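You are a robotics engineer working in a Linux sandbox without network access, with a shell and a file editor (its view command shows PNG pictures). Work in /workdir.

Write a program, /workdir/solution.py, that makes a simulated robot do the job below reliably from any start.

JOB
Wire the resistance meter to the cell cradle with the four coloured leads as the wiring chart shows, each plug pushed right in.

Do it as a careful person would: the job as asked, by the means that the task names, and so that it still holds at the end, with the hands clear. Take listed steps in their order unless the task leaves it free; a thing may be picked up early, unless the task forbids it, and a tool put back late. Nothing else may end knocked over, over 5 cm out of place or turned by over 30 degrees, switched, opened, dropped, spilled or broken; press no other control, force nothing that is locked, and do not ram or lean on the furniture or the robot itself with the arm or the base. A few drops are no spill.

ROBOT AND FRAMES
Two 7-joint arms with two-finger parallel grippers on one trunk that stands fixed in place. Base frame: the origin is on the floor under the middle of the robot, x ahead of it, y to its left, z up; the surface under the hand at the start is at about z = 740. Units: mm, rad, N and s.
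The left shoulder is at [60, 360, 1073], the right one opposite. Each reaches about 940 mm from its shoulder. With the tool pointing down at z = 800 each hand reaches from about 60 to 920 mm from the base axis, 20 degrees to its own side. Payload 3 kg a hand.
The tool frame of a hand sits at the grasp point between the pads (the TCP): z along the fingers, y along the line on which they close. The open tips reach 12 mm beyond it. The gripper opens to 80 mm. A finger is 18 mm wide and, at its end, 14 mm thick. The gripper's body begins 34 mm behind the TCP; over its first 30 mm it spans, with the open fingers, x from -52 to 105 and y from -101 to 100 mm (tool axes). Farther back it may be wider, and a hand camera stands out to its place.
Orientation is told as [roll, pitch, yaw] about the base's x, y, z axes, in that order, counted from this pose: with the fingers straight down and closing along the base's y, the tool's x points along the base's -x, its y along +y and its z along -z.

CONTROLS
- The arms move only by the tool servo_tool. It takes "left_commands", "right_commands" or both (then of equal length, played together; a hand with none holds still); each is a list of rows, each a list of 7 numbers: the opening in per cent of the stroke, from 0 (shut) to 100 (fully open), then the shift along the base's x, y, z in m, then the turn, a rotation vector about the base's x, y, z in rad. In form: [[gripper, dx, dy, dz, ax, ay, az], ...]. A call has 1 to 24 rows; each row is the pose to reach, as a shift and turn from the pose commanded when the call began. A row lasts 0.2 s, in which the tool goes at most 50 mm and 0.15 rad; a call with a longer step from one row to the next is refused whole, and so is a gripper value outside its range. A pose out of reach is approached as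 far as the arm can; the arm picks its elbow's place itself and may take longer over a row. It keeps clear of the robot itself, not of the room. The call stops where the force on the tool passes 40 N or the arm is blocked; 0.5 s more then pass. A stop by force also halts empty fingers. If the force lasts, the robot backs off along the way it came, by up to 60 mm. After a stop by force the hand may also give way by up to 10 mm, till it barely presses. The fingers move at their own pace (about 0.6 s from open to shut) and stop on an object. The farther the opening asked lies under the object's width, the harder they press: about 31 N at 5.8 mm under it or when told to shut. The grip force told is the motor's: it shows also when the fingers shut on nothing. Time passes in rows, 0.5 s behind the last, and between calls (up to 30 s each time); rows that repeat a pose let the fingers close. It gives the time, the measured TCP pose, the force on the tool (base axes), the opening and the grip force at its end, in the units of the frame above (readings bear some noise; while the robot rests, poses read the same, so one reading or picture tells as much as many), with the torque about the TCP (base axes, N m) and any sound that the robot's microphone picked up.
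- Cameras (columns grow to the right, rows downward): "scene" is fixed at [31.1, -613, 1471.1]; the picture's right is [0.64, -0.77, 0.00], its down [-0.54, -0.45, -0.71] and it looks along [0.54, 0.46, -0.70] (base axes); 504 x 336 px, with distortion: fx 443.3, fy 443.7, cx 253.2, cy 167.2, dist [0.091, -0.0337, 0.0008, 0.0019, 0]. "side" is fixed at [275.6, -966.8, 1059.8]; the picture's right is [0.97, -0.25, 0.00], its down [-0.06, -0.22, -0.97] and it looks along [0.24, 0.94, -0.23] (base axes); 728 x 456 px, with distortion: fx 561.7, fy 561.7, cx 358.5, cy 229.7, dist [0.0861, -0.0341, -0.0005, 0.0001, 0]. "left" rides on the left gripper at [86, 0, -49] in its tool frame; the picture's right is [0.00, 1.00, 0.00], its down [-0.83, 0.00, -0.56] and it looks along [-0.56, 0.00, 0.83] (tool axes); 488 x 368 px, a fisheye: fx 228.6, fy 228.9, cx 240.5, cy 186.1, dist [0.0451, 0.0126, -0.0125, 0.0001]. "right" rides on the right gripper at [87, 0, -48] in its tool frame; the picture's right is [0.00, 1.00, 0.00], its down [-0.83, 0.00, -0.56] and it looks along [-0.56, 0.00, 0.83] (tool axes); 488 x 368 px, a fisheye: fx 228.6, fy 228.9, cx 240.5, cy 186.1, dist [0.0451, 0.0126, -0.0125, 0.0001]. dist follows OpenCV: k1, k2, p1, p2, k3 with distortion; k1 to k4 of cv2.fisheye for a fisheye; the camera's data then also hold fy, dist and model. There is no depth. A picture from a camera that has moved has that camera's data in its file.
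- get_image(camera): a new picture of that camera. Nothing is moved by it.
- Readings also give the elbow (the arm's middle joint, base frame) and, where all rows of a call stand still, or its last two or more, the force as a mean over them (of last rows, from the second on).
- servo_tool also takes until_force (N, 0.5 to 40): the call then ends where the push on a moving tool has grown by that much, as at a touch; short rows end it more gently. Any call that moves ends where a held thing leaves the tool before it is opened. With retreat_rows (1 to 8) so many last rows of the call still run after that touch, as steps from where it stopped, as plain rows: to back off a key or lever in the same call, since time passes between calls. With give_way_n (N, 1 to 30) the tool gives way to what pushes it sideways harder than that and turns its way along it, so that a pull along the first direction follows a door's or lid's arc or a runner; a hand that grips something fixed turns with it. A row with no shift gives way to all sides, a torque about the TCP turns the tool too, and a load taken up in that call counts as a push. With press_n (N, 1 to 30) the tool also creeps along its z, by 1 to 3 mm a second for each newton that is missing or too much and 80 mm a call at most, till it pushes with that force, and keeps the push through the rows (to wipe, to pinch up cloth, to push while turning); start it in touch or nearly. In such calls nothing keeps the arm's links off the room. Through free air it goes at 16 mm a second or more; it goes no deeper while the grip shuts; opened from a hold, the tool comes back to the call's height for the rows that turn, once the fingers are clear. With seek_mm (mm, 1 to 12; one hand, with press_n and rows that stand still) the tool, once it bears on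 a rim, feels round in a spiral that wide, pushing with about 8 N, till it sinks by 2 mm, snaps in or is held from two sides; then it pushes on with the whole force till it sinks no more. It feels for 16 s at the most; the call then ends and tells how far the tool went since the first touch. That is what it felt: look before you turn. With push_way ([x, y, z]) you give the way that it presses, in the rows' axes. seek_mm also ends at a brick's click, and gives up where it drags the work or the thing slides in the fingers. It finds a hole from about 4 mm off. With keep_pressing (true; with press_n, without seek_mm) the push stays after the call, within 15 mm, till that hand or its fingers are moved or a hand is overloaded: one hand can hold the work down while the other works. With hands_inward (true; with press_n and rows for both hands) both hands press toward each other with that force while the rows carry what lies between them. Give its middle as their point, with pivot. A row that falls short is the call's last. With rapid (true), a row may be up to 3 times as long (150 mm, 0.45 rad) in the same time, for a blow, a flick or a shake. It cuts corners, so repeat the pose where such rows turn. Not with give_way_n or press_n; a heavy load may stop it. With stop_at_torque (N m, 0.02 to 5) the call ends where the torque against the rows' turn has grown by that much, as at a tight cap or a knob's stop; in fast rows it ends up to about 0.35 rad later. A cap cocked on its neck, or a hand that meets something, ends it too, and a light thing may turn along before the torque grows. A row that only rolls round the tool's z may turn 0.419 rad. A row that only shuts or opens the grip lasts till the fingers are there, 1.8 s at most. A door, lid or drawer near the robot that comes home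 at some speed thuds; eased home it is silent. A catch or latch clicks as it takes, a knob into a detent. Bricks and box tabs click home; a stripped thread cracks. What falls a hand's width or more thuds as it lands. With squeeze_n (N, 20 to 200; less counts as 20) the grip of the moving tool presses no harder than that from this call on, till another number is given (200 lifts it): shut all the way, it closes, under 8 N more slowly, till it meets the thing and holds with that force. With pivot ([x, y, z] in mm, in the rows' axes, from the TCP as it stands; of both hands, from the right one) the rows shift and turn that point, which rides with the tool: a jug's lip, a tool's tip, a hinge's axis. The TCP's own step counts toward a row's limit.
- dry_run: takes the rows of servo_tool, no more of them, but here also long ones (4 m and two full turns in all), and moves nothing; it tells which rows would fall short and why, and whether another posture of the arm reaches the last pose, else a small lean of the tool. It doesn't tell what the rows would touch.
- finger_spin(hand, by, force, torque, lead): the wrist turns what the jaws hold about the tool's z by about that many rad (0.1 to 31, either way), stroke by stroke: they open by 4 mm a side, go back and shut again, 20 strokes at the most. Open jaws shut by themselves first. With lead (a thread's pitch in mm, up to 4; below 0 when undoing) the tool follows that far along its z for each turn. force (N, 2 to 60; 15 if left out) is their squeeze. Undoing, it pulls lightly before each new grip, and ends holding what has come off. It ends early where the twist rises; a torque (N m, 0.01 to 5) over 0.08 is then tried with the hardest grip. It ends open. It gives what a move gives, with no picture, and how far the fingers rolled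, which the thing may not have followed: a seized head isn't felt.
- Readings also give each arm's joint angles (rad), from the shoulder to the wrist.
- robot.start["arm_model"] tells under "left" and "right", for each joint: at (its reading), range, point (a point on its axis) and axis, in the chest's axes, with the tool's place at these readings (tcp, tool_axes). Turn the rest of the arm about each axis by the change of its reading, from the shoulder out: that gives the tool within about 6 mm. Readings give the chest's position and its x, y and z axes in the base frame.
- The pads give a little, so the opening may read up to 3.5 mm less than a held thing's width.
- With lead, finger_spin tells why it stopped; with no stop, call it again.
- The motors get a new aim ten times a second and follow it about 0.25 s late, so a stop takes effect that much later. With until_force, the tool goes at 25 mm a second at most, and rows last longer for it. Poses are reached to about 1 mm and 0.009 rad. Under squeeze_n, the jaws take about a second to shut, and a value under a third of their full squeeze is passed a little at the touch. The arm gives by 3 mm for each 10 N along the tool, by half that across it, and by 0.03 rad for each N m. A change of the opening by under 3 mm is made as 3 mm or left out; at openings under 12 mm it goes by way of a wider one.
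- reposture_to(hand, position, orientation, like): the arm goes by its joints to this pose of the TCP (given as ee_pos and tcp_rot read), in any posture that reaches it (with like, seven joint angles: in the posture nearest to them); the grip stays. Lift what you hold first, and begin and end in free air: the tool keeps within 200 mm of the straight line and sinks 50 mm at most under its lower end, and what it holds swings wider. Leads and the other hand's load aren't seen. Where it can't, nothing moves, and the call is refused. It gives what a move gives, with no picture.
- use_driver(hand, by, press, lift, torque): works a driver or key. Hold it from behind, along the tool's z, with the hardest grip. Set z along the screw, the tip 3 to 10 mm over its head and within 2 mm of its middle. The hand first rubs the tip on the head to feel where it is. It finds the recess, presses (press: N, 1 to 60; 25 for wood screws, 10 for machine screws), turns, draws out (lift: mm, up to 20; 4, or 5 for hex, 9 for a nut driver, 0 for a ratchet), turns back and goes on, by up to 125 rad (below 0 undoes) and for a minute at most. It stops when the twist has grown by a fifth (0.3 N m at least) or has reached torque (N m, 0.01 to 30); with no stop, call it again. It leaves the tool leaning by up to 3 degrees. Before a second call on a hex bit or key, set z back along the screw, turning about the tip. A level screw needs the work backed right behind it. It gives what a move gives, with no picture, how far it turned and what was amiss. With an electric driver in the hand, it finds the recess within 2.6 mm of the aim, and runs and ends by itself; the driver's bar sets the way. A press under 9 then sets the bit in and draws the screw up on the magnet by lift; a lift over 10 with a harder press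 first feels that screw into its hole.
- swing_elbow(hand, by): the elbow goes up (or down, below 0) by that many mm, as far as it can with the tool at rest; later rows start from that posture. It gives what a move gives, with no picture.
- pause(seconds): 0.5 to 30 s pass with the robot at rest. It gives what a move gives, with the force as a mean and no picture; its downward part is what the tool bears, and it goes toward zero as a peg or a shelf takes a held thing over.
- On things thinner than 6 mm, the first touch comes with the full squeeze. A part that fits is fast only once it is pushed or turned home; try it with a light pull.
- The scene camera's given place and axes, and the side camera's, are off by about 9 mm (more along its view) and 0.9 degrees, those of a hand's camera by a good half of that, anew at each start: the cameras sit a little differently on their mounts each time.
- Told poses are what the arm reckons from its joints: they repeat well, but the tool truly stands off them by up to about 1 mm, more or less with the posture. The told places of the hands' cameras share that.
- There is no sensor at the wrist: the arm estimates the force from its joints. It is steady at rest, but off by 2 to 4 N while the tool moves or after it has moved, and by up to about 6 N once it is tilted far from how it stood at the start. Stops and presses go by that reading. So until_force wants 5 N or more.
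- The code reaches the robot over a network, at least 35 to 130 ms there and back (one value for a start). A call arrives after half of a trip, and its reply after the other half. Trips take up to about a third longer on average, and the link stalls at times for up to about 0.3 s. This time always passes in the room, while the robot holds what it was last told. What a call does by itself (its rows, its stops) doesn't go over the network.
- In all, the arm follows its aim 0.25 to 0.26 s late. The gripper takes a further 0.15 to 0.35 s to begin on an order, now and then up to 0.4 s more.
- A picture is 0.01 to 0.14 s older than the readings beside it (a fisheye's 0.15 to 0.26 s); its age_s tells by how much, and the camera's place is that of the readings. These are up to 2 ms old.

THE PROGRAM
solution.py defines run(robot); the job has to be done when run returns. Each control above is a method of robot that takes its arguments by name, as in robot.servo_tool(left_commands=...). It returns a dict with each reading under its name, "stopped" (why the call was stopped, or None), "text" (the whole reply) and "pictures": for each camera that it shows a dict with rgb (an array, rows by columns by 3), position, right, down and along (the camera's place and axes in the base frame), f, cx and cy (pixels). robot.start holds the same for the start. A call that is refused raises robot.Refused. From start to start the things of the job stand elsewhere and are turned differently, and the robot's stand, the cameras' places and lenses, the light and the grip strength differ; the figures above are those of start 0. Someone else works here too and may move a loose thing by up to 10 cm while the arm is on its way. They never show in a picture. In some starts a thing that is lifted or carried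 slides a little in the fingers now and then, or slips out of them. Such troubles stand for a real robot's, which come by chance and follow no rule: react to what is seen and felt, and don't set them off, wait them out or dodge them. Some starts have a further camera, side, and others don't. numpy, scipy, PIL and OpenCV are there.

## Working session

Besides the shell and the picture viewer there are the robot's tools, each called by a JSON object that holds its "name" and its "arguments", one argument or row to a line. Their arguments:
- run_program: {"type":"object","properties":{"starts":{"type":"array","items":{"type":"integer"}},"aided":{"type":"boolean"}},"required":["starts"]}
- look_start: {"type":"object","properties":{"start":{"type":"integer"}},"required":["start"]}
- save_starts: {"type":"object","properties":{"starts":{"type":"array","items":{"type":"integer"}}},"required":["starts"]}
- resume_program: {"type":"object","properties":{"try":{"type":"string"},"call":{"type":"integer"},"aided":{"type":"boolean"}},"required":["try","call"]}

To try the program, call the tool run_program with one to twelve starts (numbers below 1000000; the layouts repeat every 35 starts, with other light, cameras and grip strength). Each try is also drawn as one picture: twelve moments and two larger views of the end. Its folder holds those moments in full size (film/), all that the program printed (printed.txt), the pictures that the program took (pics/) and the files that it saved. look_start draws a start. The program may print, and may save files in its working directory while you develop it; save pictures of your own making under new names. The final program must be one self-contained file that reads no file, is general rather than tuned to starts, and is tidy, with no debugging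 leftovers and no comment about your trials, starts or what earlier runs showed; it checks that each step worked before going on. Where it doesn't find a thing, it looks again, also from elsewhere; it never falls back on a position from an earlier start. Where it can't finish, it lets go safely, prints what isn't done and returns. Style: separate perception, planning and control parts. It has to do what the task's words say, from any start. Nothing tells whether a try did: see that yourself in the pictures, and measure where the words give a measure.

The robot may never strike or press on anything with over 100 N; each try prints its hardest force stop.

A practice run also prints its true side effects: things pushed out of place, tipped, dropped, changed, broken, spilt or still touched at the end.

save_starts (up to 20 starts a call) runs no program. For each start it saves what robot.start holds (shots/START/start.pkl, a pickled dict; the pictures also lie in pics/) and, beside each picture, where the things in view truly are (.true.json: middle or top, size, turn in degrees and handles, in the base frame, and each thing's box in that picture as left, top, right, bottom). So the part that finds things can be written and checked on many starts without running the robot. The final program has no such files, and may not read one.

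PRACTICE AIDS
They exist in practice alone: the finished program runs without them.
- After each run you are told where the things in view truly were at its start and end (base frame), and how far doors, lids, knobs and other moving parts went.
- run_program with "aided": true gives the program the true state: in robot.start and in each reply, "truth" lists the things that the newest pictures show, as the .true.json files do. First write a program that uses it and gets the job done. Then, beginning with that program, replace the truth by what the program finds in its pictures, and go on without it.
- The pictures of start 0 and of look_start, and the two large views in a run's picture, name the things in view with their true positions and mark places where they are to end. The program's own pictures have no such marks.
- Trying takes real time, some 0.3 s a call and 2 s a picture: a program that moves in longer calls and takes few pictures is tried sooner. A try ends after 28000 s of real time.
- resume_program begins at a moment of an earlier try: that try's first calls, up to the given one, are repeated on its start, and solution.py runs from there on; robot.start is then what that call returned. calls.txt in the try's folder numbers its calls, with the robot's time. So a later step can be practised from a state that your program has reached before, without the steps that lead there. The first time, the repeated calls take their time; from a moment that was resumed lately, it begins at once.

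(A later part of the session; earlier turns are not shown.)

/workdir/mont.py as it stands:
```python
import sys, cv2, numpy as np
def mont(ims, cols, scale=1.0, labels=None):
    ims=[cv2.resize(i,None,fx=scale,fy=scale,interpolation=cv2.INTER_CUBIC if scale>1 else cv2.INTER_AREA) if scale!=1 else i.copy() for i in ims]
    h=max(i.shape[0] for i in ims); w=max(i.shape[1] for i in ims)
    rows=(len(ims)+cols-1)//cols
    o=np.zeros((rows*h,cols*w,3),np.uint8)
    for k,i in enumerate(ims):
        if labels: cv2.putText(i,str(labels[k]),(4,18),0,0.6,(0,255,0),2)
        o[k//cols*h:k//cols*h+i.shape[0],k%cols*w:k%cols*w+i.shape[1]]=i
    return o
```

View /workdir/v/side_0.png

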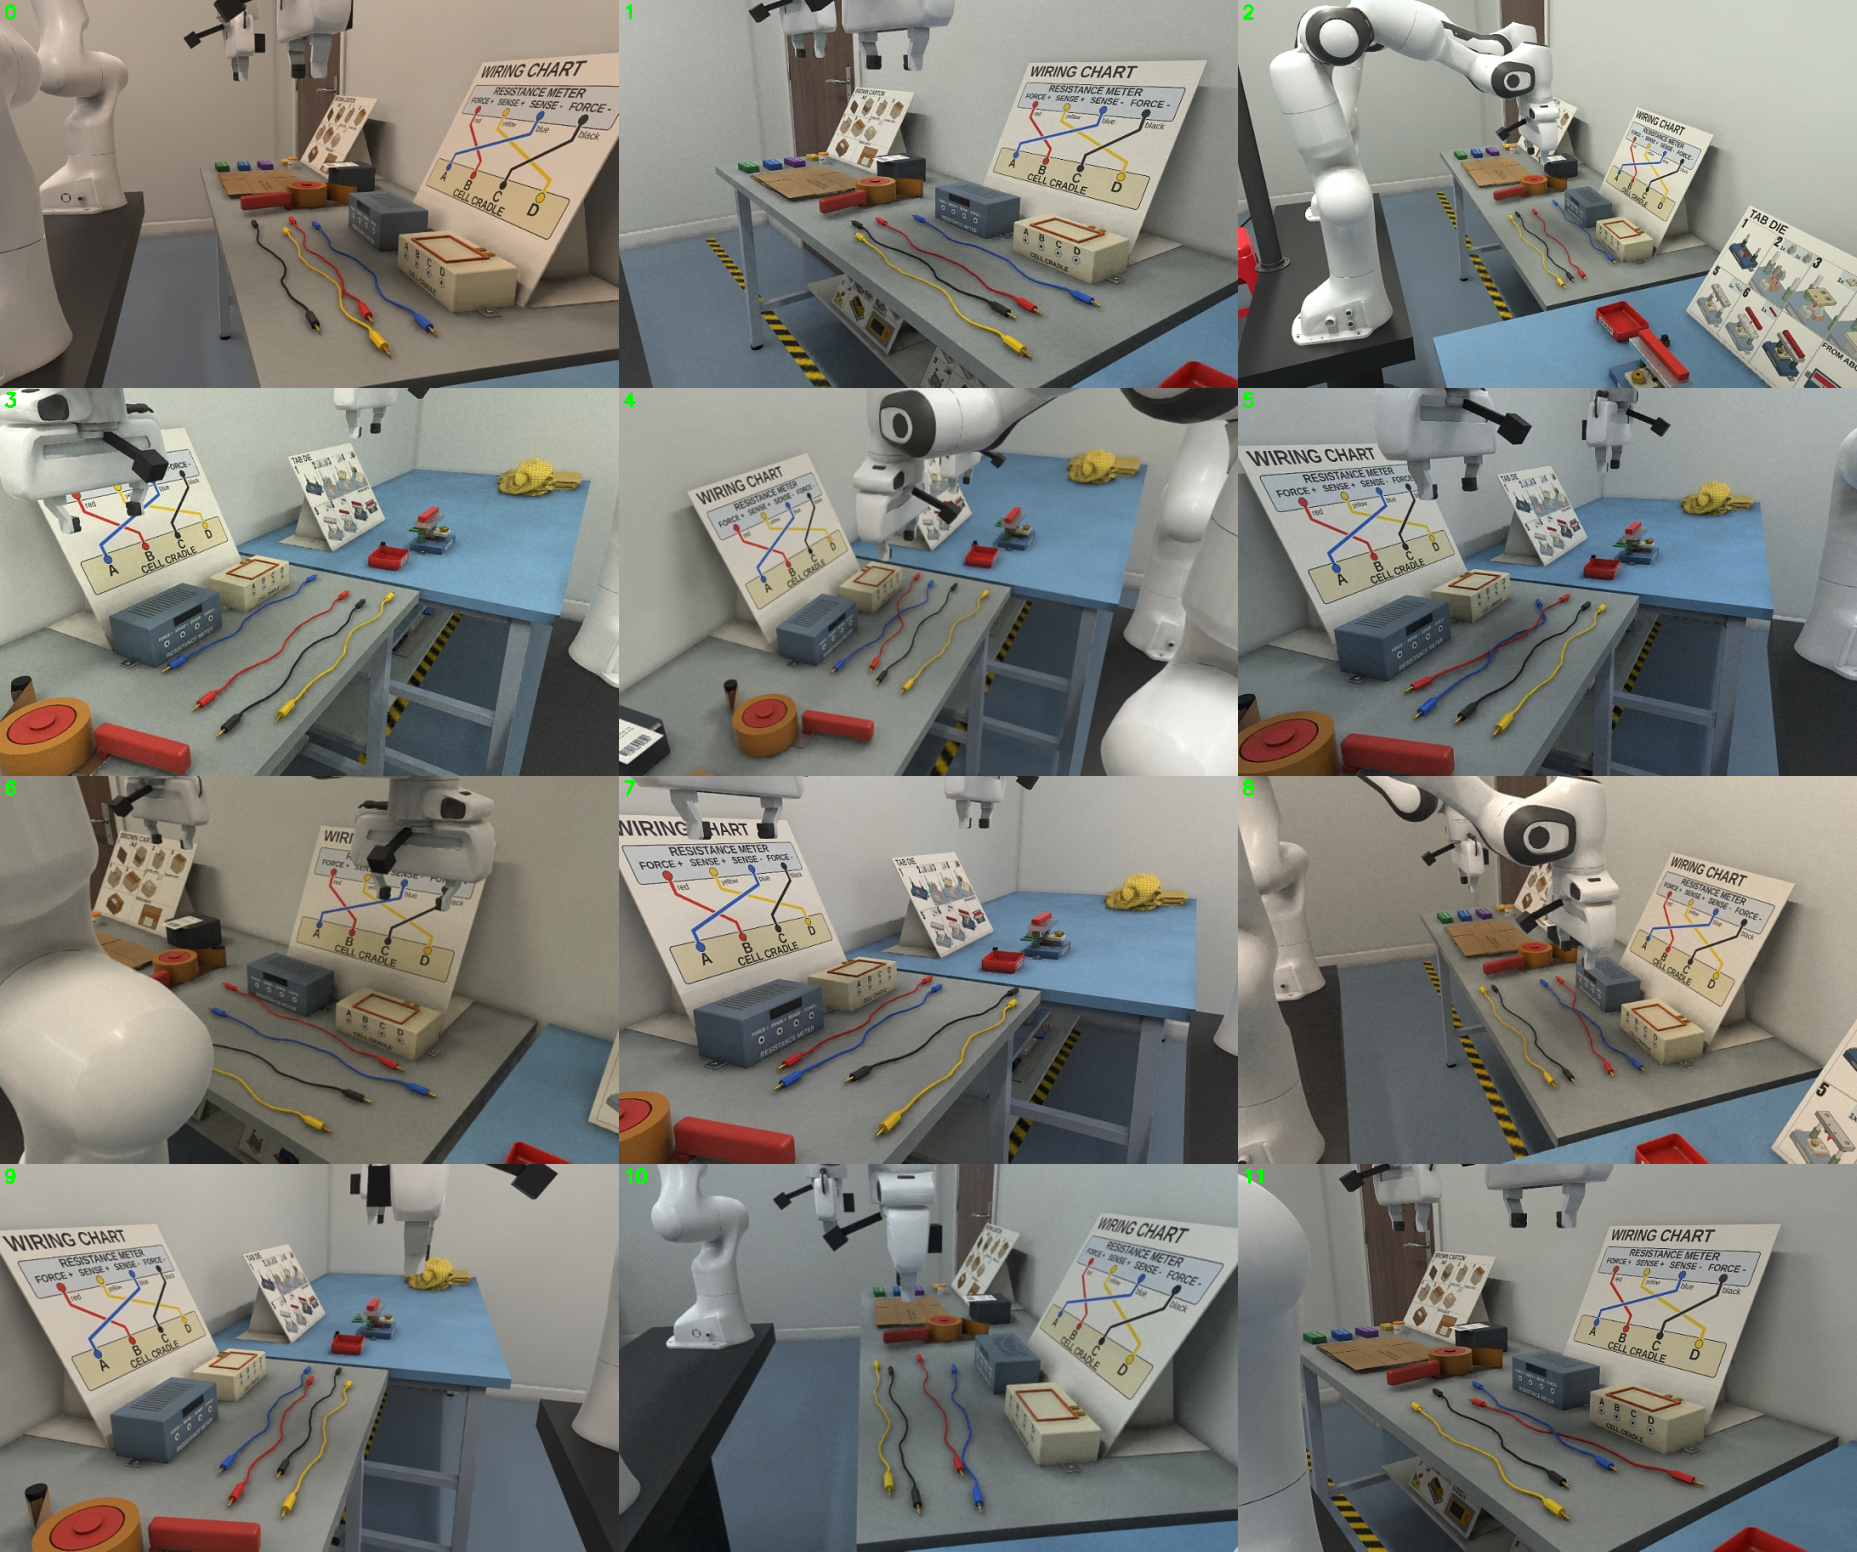

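View /workdir/v/right_0.png

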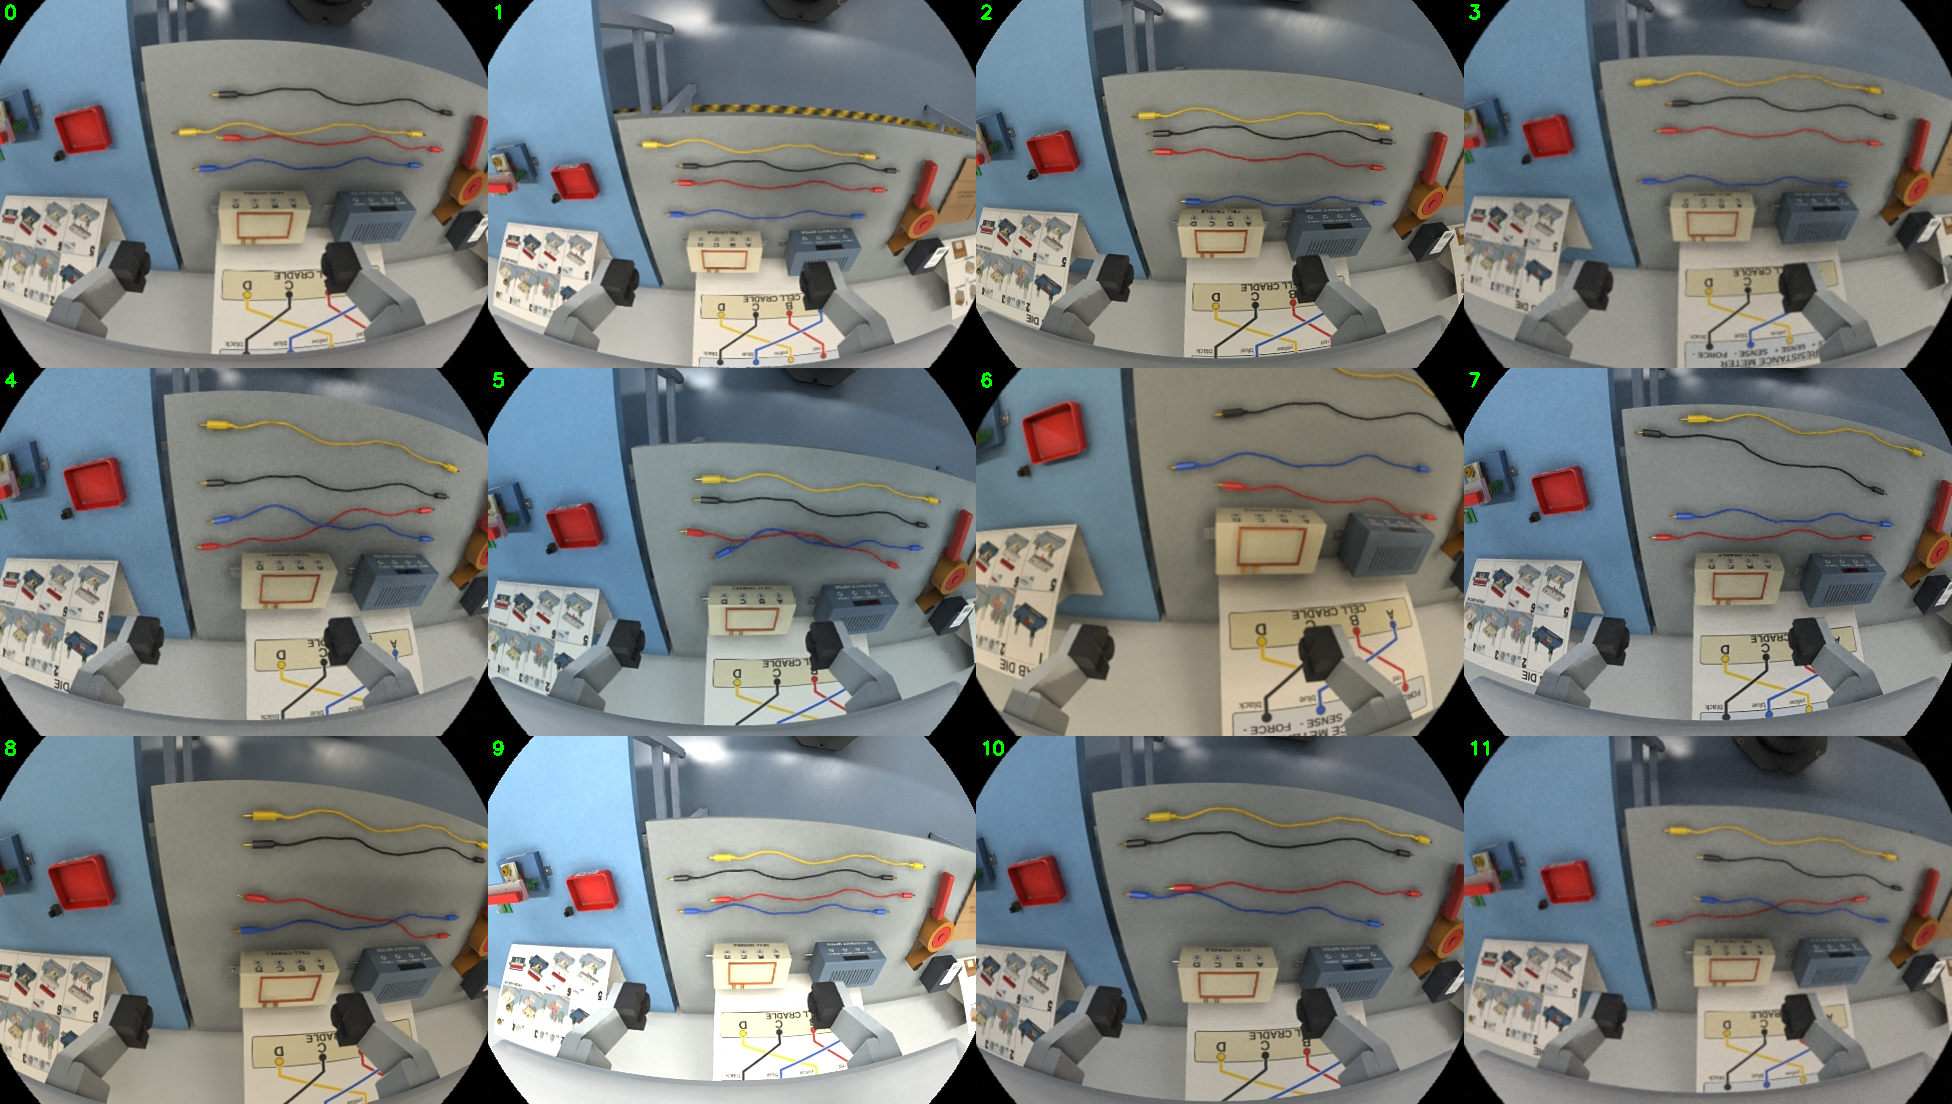

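View /workdir/v/right_12.png

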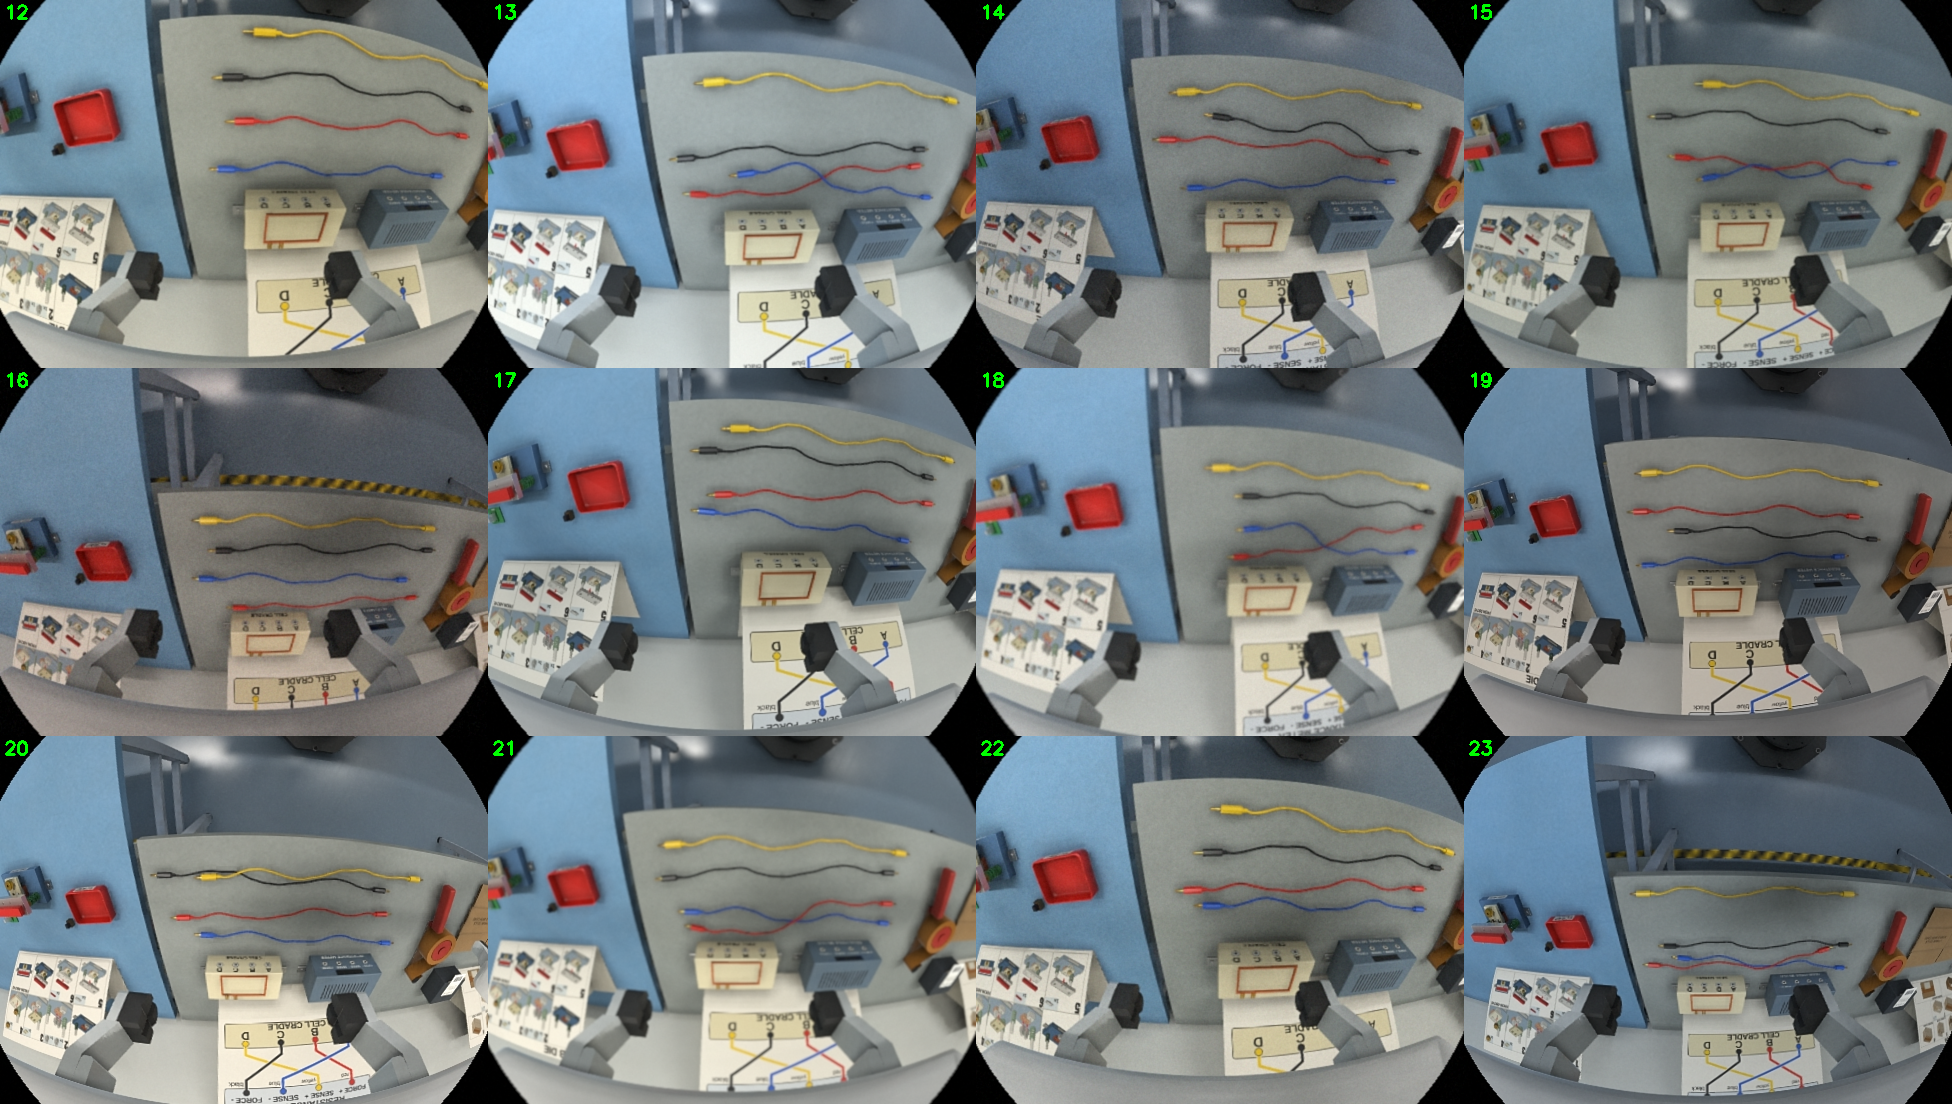

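View /workdir/v/right_24.png

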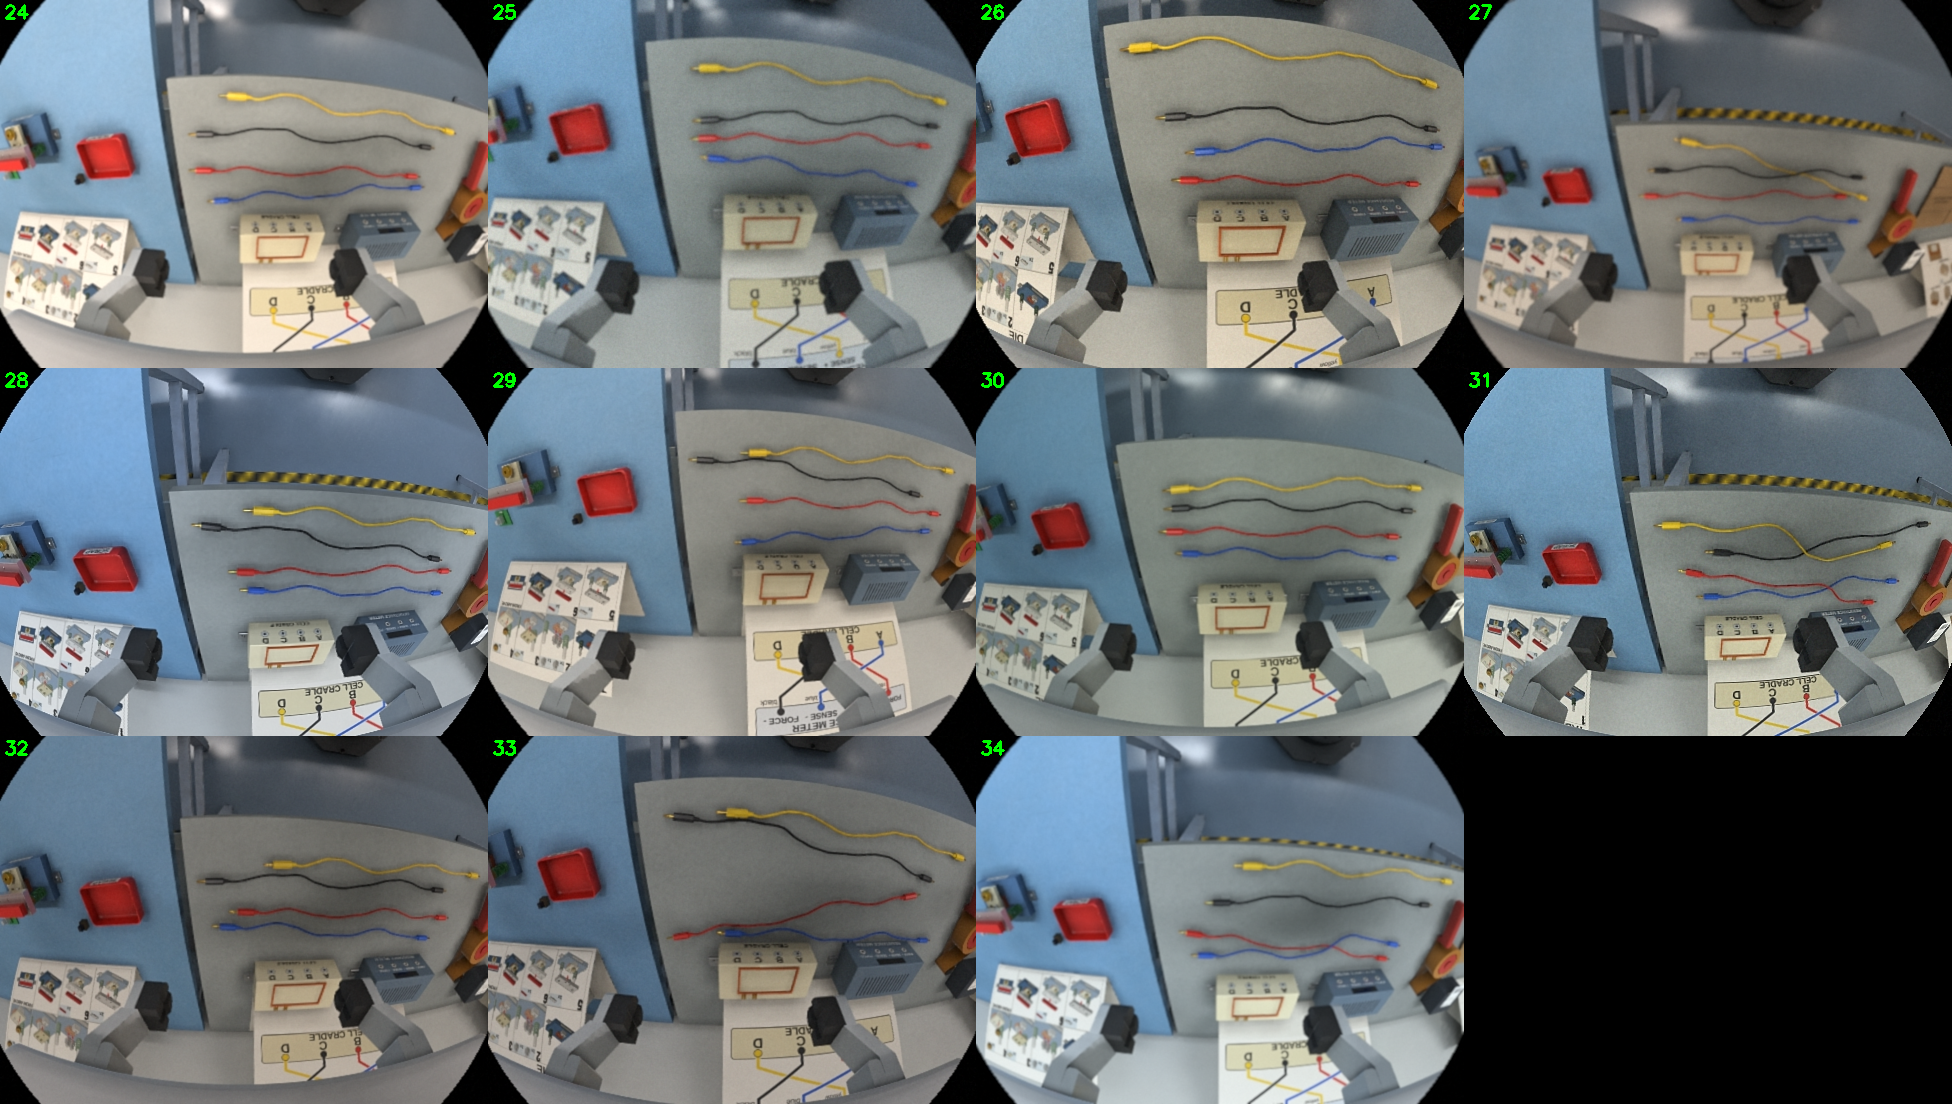

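```bash
cd /workdir; python3 -c "
import pickle, json, numpy as np
for s in range(35):
    d=pickle.load(open(f'shots/{s}/start.pkl','rb'))
    th={}
    for c in d['pictures']:
        for t in json.load(open(f'shots/{s}/pics/000_{c}.true.json'))['things']:
            th[(t['name'],tuple(t.get('centre',t.get('top',[]))))]=t
    print(s,d['left_ee_pos'],d['right_ee_pos'],d['chest position'],d['arm_model']['right']['point'][0],list(d['pictures']),d['pictures']['right']['f'],d['pictures']['right']['rgb'].shape, set(k[0] for k in th if 'plug' not in k[0] and 'lead' not in k[0]))
    print('    ',' '.join('%s(%d,%d,%d|%d)'%(k[0][:3],*k[1],t['yaw']) for k,t in sorted(th.items()) if 'plug' in k[0]))
"
```

```text
0 [405.2, 67.1, 1072.9] [432.1, -378.2, 1077.8] [0.0, 0.0, 1073.0] [60.0, -360.0, 0.0] ['scene', 'right', 'left', 'side'] 228.6 (368, 488, 3) {'red tape gun'}
     bla(427,67,746|1) bla(435,-400,746|-179) blu(560,24,746|2) blu(578,-444,746|-178) red(513,-396,746|177) red(516,73,746|180) yel(485,-6,746|-4) yel(501,-473,746|-178)
1 [535.3, 116.3, 1118.5] [462.4, -321.2, 1100.9] [0.1, 0.0, 1072.9] [60.0, -360.0, 0.0] ['scene', 'right', 'left', 'side'] 228.6 (368, 488, 3) {'red tape gun'}
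     bla(598,-401,746|180) bla(600,67,746|0) blu(728,-447,746|179) blu(740,21,746|-2) red(638,-415,746|178) red(656,53,746|178) yel(548,-477,746|178) yel(568,-10,746|178)
2 [671.0, 159.9, 1103.4] [546.9, -289.2, 1080.1] [0.0, 0.1, 1073.0] [60.0, -360.0, 0.0] ['scene', 'right', 'left', 'side'] 228.6 (368, 488, 3) {'red tape gun'}
     bla(605,-392,746|-180) bla(605,76,746|0) blu(761,-342,746|179) blu(772,126,746|-2) red(642,-392,746|177) red(670,75,746|177) yel(570,-414,746|180) yel(574,54,746|-180)
3 [669.8, 160.9, 1042.0] [520.7, -299.8, 1118.7] [0.1, -0.1, 1073.0] [60.0, -360.0, 0.0] ['scene', 'right', 'left', 'side'] 228.6 (368, 488, 3) {'brown carton right wall', 'brown carton right top flap', 'shipping label', 'red tape gun'}
     bla(526,124,746|1) bla(532,-344,746|-179) blu(702,-422,746|179) blu(709,46,746|-2) red(585,-369,746|179) red(595,99,746|179) yel(475,59,746|-177) yel(490,-409,746|-178)
4 [515.0, 101.2, 1083.0] [569.5, -366.9, 1062.7] [-0.0, -0.0, 1073.1] [60.0, -360.0, 0.0] ['scene', 'right', 'left', 'side'] 228.6 (368, 488, 3) {'scrap tray', 'red tape gun'}
     bla(584,52,746|1) bla(593,-416,746|-179) blu(663,-407,746|12) blu(689,54,746|178) red(621,18,746|-170) red(719,-434,746|-175) yel(499,-410,746|177) yel(522,57,746|178)
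5 [585.3, 26.0, 1057.6] [489.7, -379.8, 1060.0] [-0.1, -0.0, 1073.0] [60.0, -360.0, 0.0] ['scene', 'right', 'left', 'side'] 228.6 (368, 488, 3) {'scrap tray', 'red tape gun'}
     bla(540,-414,746|177) bla(568,53,746|-4) blu(628,65,746|-179) blu(649,-390,747|40) red(602,-442,747|-4) red(678,14,746|162) yel(503,-410,746|180) yel(507,58,746|-180)
6 [509.3, 123.5, 1102.8] [559.2, -371.7, 1067.4] [0.2, 0.3, 1072.9] [60.0, -360.0, 0.0] ['scene', 'right', 'left', 'side'] 228.6 (368, 488, 3) {'scrap tray', 'wiring chart', 'red tape gun'}
     bla(420,118,746|7) bla(479,-346,746|-173) blu(526,48,746|4) blu(561,-418,746|-176) red(594,-343,746|176) red(629,123,746|176) yel(370,131,746|-177) yel(387,-337,746|-178)
7 [645.6, 123.2, 1079.4] [549.7, -344.5, 1091.4] [0.2, -0.0, 1073.0] [60.0, -360.0, 0.0] ['scene', 'right', 'left', 'side'] 228.6 (368, 488, 3) {'red tape gun'}
     bla(491,-442,746|170) bla(573,19,746|-10) blu(648,-392,746|-180) blu(649,76,746|-1) red(687,30,746|-179) red(695,-438,746|-179) yel(470,-365,746|-180) yel(471,103,746|-179)
8 [509.0, 127.9, 1048.4] [580.6, -368.4, 1022.8] [-0.0, -0.0, 1073.1] [60.0, -360.0, 0.0] ['scene', 'right', 'left', 'side'] 228.6 (368, 488, 3) {'scrap tray', 'red tape gun'}
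     bla(564,129,746|2) bla(584,-338,746|-177) blu(706,112,746|3) blu(734,-354,746|-176) red(670,-346,746|-9) red(757,113,746|-177) yel(532,130,746|-178) yel(543,-338,746|-178)
9 [408.7, 46.0, 1093.4] [521.7, -433.7, 1115.0] [0.1, 0.1, 1072.9] [60.0, -360.0, 0.0] ['scene', 'right', 'left', 'side'] 228.6 (368, 488, 3) set()
     bla(598,-64,746|2) bla(613,-532,746|-178) blu(690,-50,746|0) blu(691,-518,746|-180) red(640,19,746|-177) red(663,-448,746|-177) yel(560,21,746|-178) yel(571,-447,746|-179)
10 [407.2, 57.7, 1064.7] [529.2, -303.8, 1032.5] [-0.1, -0.1, 1073.2] [60.0, -360.0, 0.0] ['scene', 'right', 'left', 'side'] 228.6 (368, 488, 3) {'scrap tray'}
     bla(521,40,746|1) bla(530,-427,746|-179) blu(618,-436,746|173) blu(675,28,746|-8) red(600,110,746|-179) red(607,-358,746|-179) yel(487,82,746|-178) yel(493,-386,746|-179)
11 [407.2, 51.6, 1096.7] [400.3, -345.3, 1104.7] [0.2, -0.0, 1073.0] [60.0, -360.0, 0.0] ['scene', 'right', 'left', 'side'] 228.6 (368, 488, 3) {'red tape gun'}
     bla(441,-336,746|175) bla(482,130,746|-5) blu(530,-341,746|173) blu(578,124,746|-6) red(517,21,746|-171) red(589,-441,746|-171) yel(389,-395,746|178) yel(407,72,746|179)
12 [586.7, 104.8, 1113.2] [478.2, -372.9, 1035.7] [0.2, -0.2, 1072.9] [60.0, -360.0, 0.0] ['scene', 'right', 'left', 'side'] 228.6 (368, 488, 3) {'scrap tray', 'wiring chart', 'red tape gun'}
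     bla(436,-390,746|180) bla(438,78,746|0) blu(589,-403,746|179) blu(596,65,746|-2) red(496,96,746|-179) red(503,-372,746|-179) yel(370,-346,746|179) yel(377,122,746|-180)
13 [656.1, 173.1, 1107.6] [476.5, -360.2, 1050.7] [-0.1, -0.0, 1073.1] [60.0, -360.0, 0.0] ['scene', 'right', 'left', 'side'] 228.6 (368, 488, 3) {'scrap tray', 'shipping label', 'red tape gun'}
     bla(533,29,746|4) bla(567,-437,746|-176) blu(598,-334,746|9) blu(655,121,746|-4) red(572,35,746|-172) red(642,-421,746|177) yel(421,82,746|-177) yel(440,-386,746|-177)
14 [483.4, 39.9, 1043.2] [522.2, -453.3, 1086.3] [0.1, 0.0, 1072.8] [60.0, -360.0, 0.0] ['scene', 'right', 'left', 'side'] 228.6 (368, 488, 3) {'scrap tray', 'brown carton right bottom flap', 'red tape gun'}
     bla(549,-442,746|-8) bla(595,14,746|178) blu(677,-26,746|2) blu(698,-494,746|-177) red(592,-539,746|179) red(626,-73,746|171) yel(489,-32,746|-177) yel(505,-500,746|-178)
15 [407.0, 51.8, 1070.3] [503.4, -360.2, 1099.6] [-0.1, -0.0, 1073.1] [60.0, -360.0, 0.0] ['scene', 'right', 'left', 'side'] 228.6 (368, 488, 3) set()
     bla(536,-436,746|179) bla(545,32,746|-1) blu(621,102,746|5) blu(667,-352,746|-168) red(619,-406,746|174) red(691,46,746|-10) yel(479,-350,746|179) yel(489,118,746|180)
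16 [409.1, 34.4, 1088.0] [457.9, -444.5, 1047.2] [0.1, -0.1, 1073.0] [60.0, -360.0, 0.0] ['scene', 'right', 'left', 'side'] 228.6 (368, 488, 3) set()
     bla(603,-14,746|0) bla(608,-482,746|-179) blu(677,-520,746|179) blu(689,-53,746|-2) red(754,16,746|-179) red(762,-452,746|-179) yel(545,-506,746|180) yel(548,-38,746|-179)
17 [483.9, 36.4, 1010.3] [511.4, -450.2, 1086.3] [-0.1, 0.1, 1073.0] [60.0, -360.0, 0.0] ['scene', 'right', 'left', 'side'] 228.6 (368, 488, 3) {'scrap tray', 'red tape gun'}
     bla(480,-481,746|179) bla(492,-13,746|-2) blu(592,-487,746|173) blu(651,-23,746|-8) red(551,11,746|-179) red(559,-457,746|-179) yel(442,39,746|-179) yel(444,-429,746|-180)
18 [407.9, 46.0, 1060.1] [467.6, -389.1, 1099.6] [-0.2, -0.0, 1072.9] [60.0, -360.0, 0.0] ['scene', 'right', 'left', 'side'] 228.6 (368, 488, 3) {'scrap tray', 'red tape gun'}
     bla(520,-334,746|180) bla(522,134,746|0) blu(589,-328,746|5) blu(640,126,746|-173) red(566,110,746|-169) red(656,-345,746|-176) yel(462,79,746|-178) yel(467,-389,746|-179)
19 [483.8, 37.7, 1031.7] [447.8, -351.2, 1107.3] [-0.1, -0.0, 1073.0] [60.0, -360.0, 0.0] ['scene', 'right', 'left', 'side'] 228.6 (368, 488, 3) {'red tape gun'}
     bla(581,-405,746|178) bla(599,62,746|-2) blu(649,-22,746|2) blu(669,-489,746|-177) red(534,-485,746|179) red(541,-17,746|179) yel(456,-458,746|180) yel(460,10,746|-180)
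20 [547.4, 38.1, 1009.2] [486.1, -335.8, 1112.7] [-0.1, 0.2, 1072.9] [60.0, -360.0, 0.0] ['scene', 'right', 'left', 'side'] 228.6 (368, 488, 3) {'red tape gun'}
     bla(569,-493,746|178) bla(595,-26,746|-3) blu(718,-417,746|177) blu(746,51,746|-4) red(657,2,746|-178) red(671,-466,746|-178) yel(561,64,746|2) yel(576,-402,747|179)
21 [409.1, 34.4, 1102.2] [443.4, -293.4, 1098.4] [-0.2, -0.1, 1073.0] [60.0, -360.0, 0.0] ['scene', 'right', 'left', 'side'] 228.6 (368, 488, 3) set()
     bla(498,52,746|3) bla(526,-416,746|-176) blu(603,-377,746|178) blu(629,89,746|178) red(574,77,746|-179) red(644,-367,746|166) yel(451,68,746|-178) yel(459,-400,746|-179)
22 [408.2, 45.1, 1079.6] [443.3, -369.0, 1027.4] [0.1, 0.1, 1073.0] [60.0, -360.0, 0.0] ['scene', 'right', 'left', 'side'] 228.6 (368, 488, 3) {'scrap tray', 'red tape gun'}
     bla(452,89,746|0) bla(455,-379,746|-179) blu(549,-382,746|180) blu(553,86,746|-1) red(503,56,746|-178) red(519,-412,746|-178) yel(390,-351,746|177) yel(412,117,746|178)
23 [406.4, 60.5, 1054.4] [400.1, -348.6, 1116.9] [0.1, -0.2, 1073.2] [60.0, -360.0, 0.0] ['scene', 'right', 'left', 'side'] 228.6 (368, 488, 3) set()
     bla(675,-434,746|180) bla(677,34,746|-1) blu(714,-403,746|174) blu(767,59,746|-6) red(692,-25,746|20) red(741,-483,746|177) yel(525,-11,746|-178) yel(532,-479,746|-179)
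24 [533.3, 120.7, 1118.1] [482.8, -359.9, 1068.2] [-0.1, 0.0, 1072.9] [60.0, -360.0, 0.0] ['scene', 'right', 'left', 'side'] 228.6 (368, 488, 3) {'scrap tray', 'red tape gun'}
     bla(545,-433,746|179) bla(551,35,746|-1) blu(657,56,746|4) blu(693,-411,746|-175) red(619,-441,746|179) red(626,27,746|179) yel(478,-376,746|177) yel(508,91,746|177)
25 [658.7, 117.9, 1116.0] [539.8, -359.8, 1072.3] [-0.2, -0.1, 1073.0] [60.0, -360.0, 0.0] ['scene', 'right', 'left', 'side'] 228.6 (368, 488, 3) {'scrap tray', 'red tape gun'}
     bla(555,73,746|3) bla(578,-394,746|-177) blu(650,-384,746|174) blu(703,80,746|-7) red(603,68,746|-179) red(611,-400,746|-179) yel(492,-393,746|179) yel(499,75,746|-180)
26 [640.0, 164.6, 1107.7] [520.4, -340.3, 1015.7] [-0.0, -0.0, 1073.1] [60.0, -360.0, 0.0] ['scene', 'right', 'left', 'side'] 228.6 (368, 488, 3) {'wiring chart', 'scrap tray', 'shipping label', 'red tape gun'}
     bla(521,70,746|1) bla(532,-398,746|-178) blu(555,109,746|3) blu(588,-357,746|-176) red(640,-384,746|180) red(646,83,746|179) yel(433,-439,746|179) yel(441,29,746|180)
27 [517.4, 143.1, 1095.2] [439.6, -316.5, 1106.7] [-0.1, -0.1, 1073.1] [60.0, -360.0, 0.0] ['scene', 'right', 'left', 'side'] 228.6 (368, 488, 3) {'red tape gun'}
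     bla(593,-405,746|179) bla(600,61,746|-2) blu(729,-354,746|178) blu(745,114,746|-3) red(656,33,746|-179) red(660,-435,746|-179) yel(528,-346,746|-13) yel(661,105,746|-15)
28 [567.4, 109.2, 1097.0] [472.4, -381.5, 1010.7] [0.0, -0.1, 1073.0] [60.0, -360.0, 0.0] ['scene', 'right', 'left', 'side'] 228.6 (368, 488, 3) {'scrap tray', 'red tape gun'}
     bla(551,-433,746|172) bla(618,30,746|-8) blu(685,-360,746|175) blu(725,107,746|-6) red(640,-379,746|179) red(654,88,746|179) yel(526,-354,746|177) yel(549,113,746|178)
29 [482.6, 53.3, 1034.5] [492.7, -407.3, 1106.4] [0.0, -0.0, 1073.1] [60.0, -360.0, 0.0] ['scene', 'right', 'left', 'side'] 228.6 (368, 488, 3) {'scrap tray', 'red tape gun'}
     bla(483,-444,746|175) bla(521,23,746|-5) blu(612,106,746|4) blu(652,-361,746|-175) red(560,-353,746|180) red(562,115,746|180) yel(449,115,746|-177) yel(469,-352,746|-177)
30 [643.1, -11.1, 1024.4] [545.9, -431.0, 1054.0] [-0.1, -0.0, 1073.1] [60.0, -360.0, 0.0] ['scene', 'right', 'left', 'side'] 228.6 (368, 488, 3) {'scrap tray', 'red tape gun'}
     bla(598,-25,746|1) bla(609,-493,746|-178) blu(703,-483,746|178) blu(720,-15,746|-3) red(655,-507,746|179) red(662,-40,746|179) yel(546,-24,746|-175) yel(575,-491,746|-176)
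31 [502.2, 140.4, 1027.8] [456.3, -367.3, 1042.2] [-0.1, -0.0, 1073.0] [60.0, -360.0, 0.0] ['scene', 'right', 'left', 'side'] 228.6 (368, 488, 3) {'scrap tray', 'brown carton right bottom flap', 'red tape gun'}
     bla(531,116,746|-172) bla(608,-341,746|-5) blu(692,100,746|-3) blu(719,-359,746|-179) red(655,-393,746|166) red(760,56,746|-5) yel(553,-427,746|0) yel(587,19,746|-164)
32 [409.2, 32.8, 1062.4] [478.4, -442.2, 1040.2] [-0.1, -0.2, 1072.8] [60.0, -360.0, 0.0] ['scene', 'right', 'left', 'side'] 228.6 (368, 488, 3) {'scrap tray', 'red tape gun'}
     bla(549,-494,746|180) bla(550,-26,746|0) blu(642,-475,746|176) blu(679,-9,746|-5) red(610,-442,746|179) red(620,26,746|179) yel(505,84,746|-177) yel(520,-384,746|-178)
33 [406.4, 55.6, 1087.6] [492.3, -351.9, 1036.0] [0.0, 0.1, 1073.0] [60.0, -360.0, 0.0] ['scene', 'right', 'left', 'side'] 228.6 (368, 488, 3) {'scrap tray', 'red tape gun'}
     bla(451,-420,746|171) bla(527,42,746|-9) blu(659,-345,746|177) blu(682,122,746|-3) red(568,14,746|-168) red(667,-443,746|-167) yel(447,-343,746|177) yel(469,124,746|178)
34 [408.1, 42.1, 1069.6] [441.1, -413.7, 1050.6] [0.0, -0.1, 1072.9] [60.0, -360.0, 0.0] ['scene', 'right', 'left', 'side'] 228.6 (368, 488, 3) {'scrap tray', 'red tape gun'}
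     bla(536,55,746|1) bla(547,-413,746|-179) blu(649,10,746|168) blu(672,-444,746|180) red(616,-465,746|171) red(693,-3,746|171) yel(472,104,746|-178) yel(478,-364,746|-179)
```

```bash
cd /workdir; cat > lib.py <<'E'
import numpy as np, cv2, pickle, json
from scipy.spatial.transform import Rotation as Rot
R0=np.diag([-1.,1,-1])
def tool_R(rpy): return Rot.from_euler('xyz',rpy).as_matrix()@R0
class Cam:
    def __init__(s,p):
        s.rgb=p.get('rgb'); s.p=np.array(p['position'],float)
        R=np.array([p['right'],p['down'],p['along']],float).T
        u,_,vt=np.linalg.svd(R); s.R=u@vt
        s.fx=p['f']; s.fy=p.get('fy',p['f']); s.cx=p['cx']; s.cy=p['cy']; s.d=np.array(p.get('dist',[0]*5),float); s.fish=p.get('model')=='fisheye'
    def proj(s,P):
        P=np.asarray(P,float); q=(P-s.p)@s.R
        if s.fish:
            r=np.hypot(q[...,0],q[...,1])+1e-12; t=np.arctan2(r,q[...,2]); t2=t*t; k=s.d
            td=t*(1+t2*(k[0]+t2*(k[1]+t2*(k[2]+t2*k[3]))))
            td=np.where(t>1.4,9,td)
            x=q[...,0]/r*td; y=q[...,1]/r*td
        else:
            a=q[...,0]/q[...,2]; b=q[...,1]/q[...,2]; r2=a*a+b*b; k=s.d
            g=1+r2*(k[0]+r2*(k[1]+r2*k[4]))
            x=a*g+2*k[2]*a*b+k[3]*(r2+2*a*a); y=b*g+k[2]*(r2+2*b*b)+2*k[3]*a*b
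            x=np.where((q[...,2]<=0)|(r2>1.5),9,x)
        return np.stack([x*s.fx+s.cx,y*s.fy+s.cy],-1)
    def ray(s,uv):
        uv=np.asarray(uv,float); x=(uv[...,0]-s.cx)/s.fx; y=(uv[...,1]-s.cy)/s.fy; k=s.d
        if s.fish:
            td=np.hypot(x,y)+1e-12; t=td.copy()
            for _ in range(12):
                t2=t*t; t=td/(1+t2*(k[0]+t2*(k[1]+t2*(k[2]+t2*k[3]))))
            q=np.stack([np.sin(t)*x/td,np.sin(t)*y/td,np.cos(t)],-1)
        else:
            a,b=x.copy(),y.copy()
            for _ in range(12):
                r2=a*a+b*b; g=1+r2*(k[0]+r2*(k[1]+r2*k[4]))
                a,b=(x-2*k[2]*a*b-k[3]*(r2+2*a*a))/g,(y-k[2]*(r2+2*b*b)-2*k[3]*a*b)/g
            q=np.stack([a,b,np.ones_like(a)],-1); q/=np.linalg.norm(q,axis=-1,keepdims=True)
        return q@s.R.T
    def hit(s,uv,z):
        d=s.ray(uv); return s.p+d*((z-s.p[2])/d[...,2])[...,None]
    def warp(s,o,du,dv,w,h):
        g=np.asarray(o,float)+np.arange(w)[None,:,None]*np.asarray(du,float)+np.arange(h)[:,None,None]*np.asarray(dv,float)
        m=s.proj(g).astype(np.float32)
        return cv2.remap(s.rgb,m[...,0],m[...,1],cv2.INTER_CUBIC)
def load(s): return pickle.load(open(f'/workdir/shots/{s}/start.pkl','rb'))
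def tri(cams,uvs):
    A=np.zeros((3,3));b=np.zeros(3)
    for c,u in zip(cams,uvs):
        d=c.ray(u); M=np.eye(3)-np.outer(d,d); A+=M; b+=M@c.p
    return np.linalg.solve(A,b)
def save(name,rgb): cv2.imwrite(name,np.ascontiguousarray(rgb[...,::-1]))
E
python3 -c "
from lib import *
from mont import mont
ims=[]
for s in range(35):
    d=load(s); c=Cam(d['pictures']['right'])
    im=c.warp([950,150,740],[0,-2,0],[-2,0,0],350,260)
    for x in range(500,950,100): cv2.line(im,(0,(950-x)//2),(350,(950-x)//2),(0,255,0) if x==700 else (255,255,255),1)
    for y in range(-500,150,100): cv2.line(im,((150-y)//2,0),((150-y)//2,260),(0,255,0) if y==0 else (255,255,255),1)
    ims.append(im)
save('v/top.png',mont(ims,6,0.95,list(range(35))))
"
cat > solution.py <<'E'
import numpy as np, pickle
from scipy.spatial.transform import Rotation as Rot
R0=np.diag([-1.,1,-1])
def tool_R(rpy): return Rot.from_euler('xyz',rpy).as_matrix()@R0
def run(robot):
    st={'r':robot.start}; log=[]
    def move(h,p,rpy,g=100):
        for it in range(6):
            r=st['r']; p0=np.array(r[h+'_ee_pos']); Rm=tool_R(r[h+'_tcp_rot'])
            d=np.array(p)-p0; w=Rot.from_matrix(tool_R(rpy)@Rm.T).as_rotvec()
            if it and np.linalg.norm(d)<1.5 and np.linalg.norm(w)<0.01: break
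            n=max(1,int(np.ceil(max(np.linalg.norm(d)/35,np.linalg.norm(w)/0.12))))
            rows=[[g,*(d*k/n/1000),*(w*k/n)] for k in range(1,min(n,24)+1)]
            st['r']=robot.servo_tool(**{h+'_commands':rows})
            if st['r']['stopped']: print(st['r']['text']); break
        print(h,p,rpy,it,st['r'][h+'_ee_pos'],st['r'][h+'_tcp_rot'],st['r'][h+'_joint angles'],list(st['r'].get('pictures',{})))
    def snap(c):
        r=robot.get_image(camera=c); log.append(r)
        return r
    move('left',[450,300,1070],[0,0,0])
    print(st['r']['text'])
    for p,rpy in [([560,-310,900],[0,0,0]),([560,-310,830],[0,0,0]),([570,-310,790],[0,-0.2,0]),([570,-260,790],[0,-0.2,-0.5]),([560,-200,900],[0,-0.3,0]),([560,-110,830],[0,0,0]),([570,-110,790],[0,-0.2,0]),([570,-150,790],[0,-0.2,0.5]),([600,-200,1000],[0,-0.8,0]),([435,-400,850],[0,0,-1.57]),([435,-400,775],[0,0,-1.57]),([435,-400,775],[0,0,0]),([435,-400,900],[0,0,0])]:
        move('right',p,rpy); r=snap('right')
    print(r['text'],list(r))
    r=robot.dry_run(right_commands=[[100,0.5,0.4,-0.1,0,0,0]]); print(r)
    pickle.dump(log,open('log.pkl','wb'))
E
```

```text
(no output)
```

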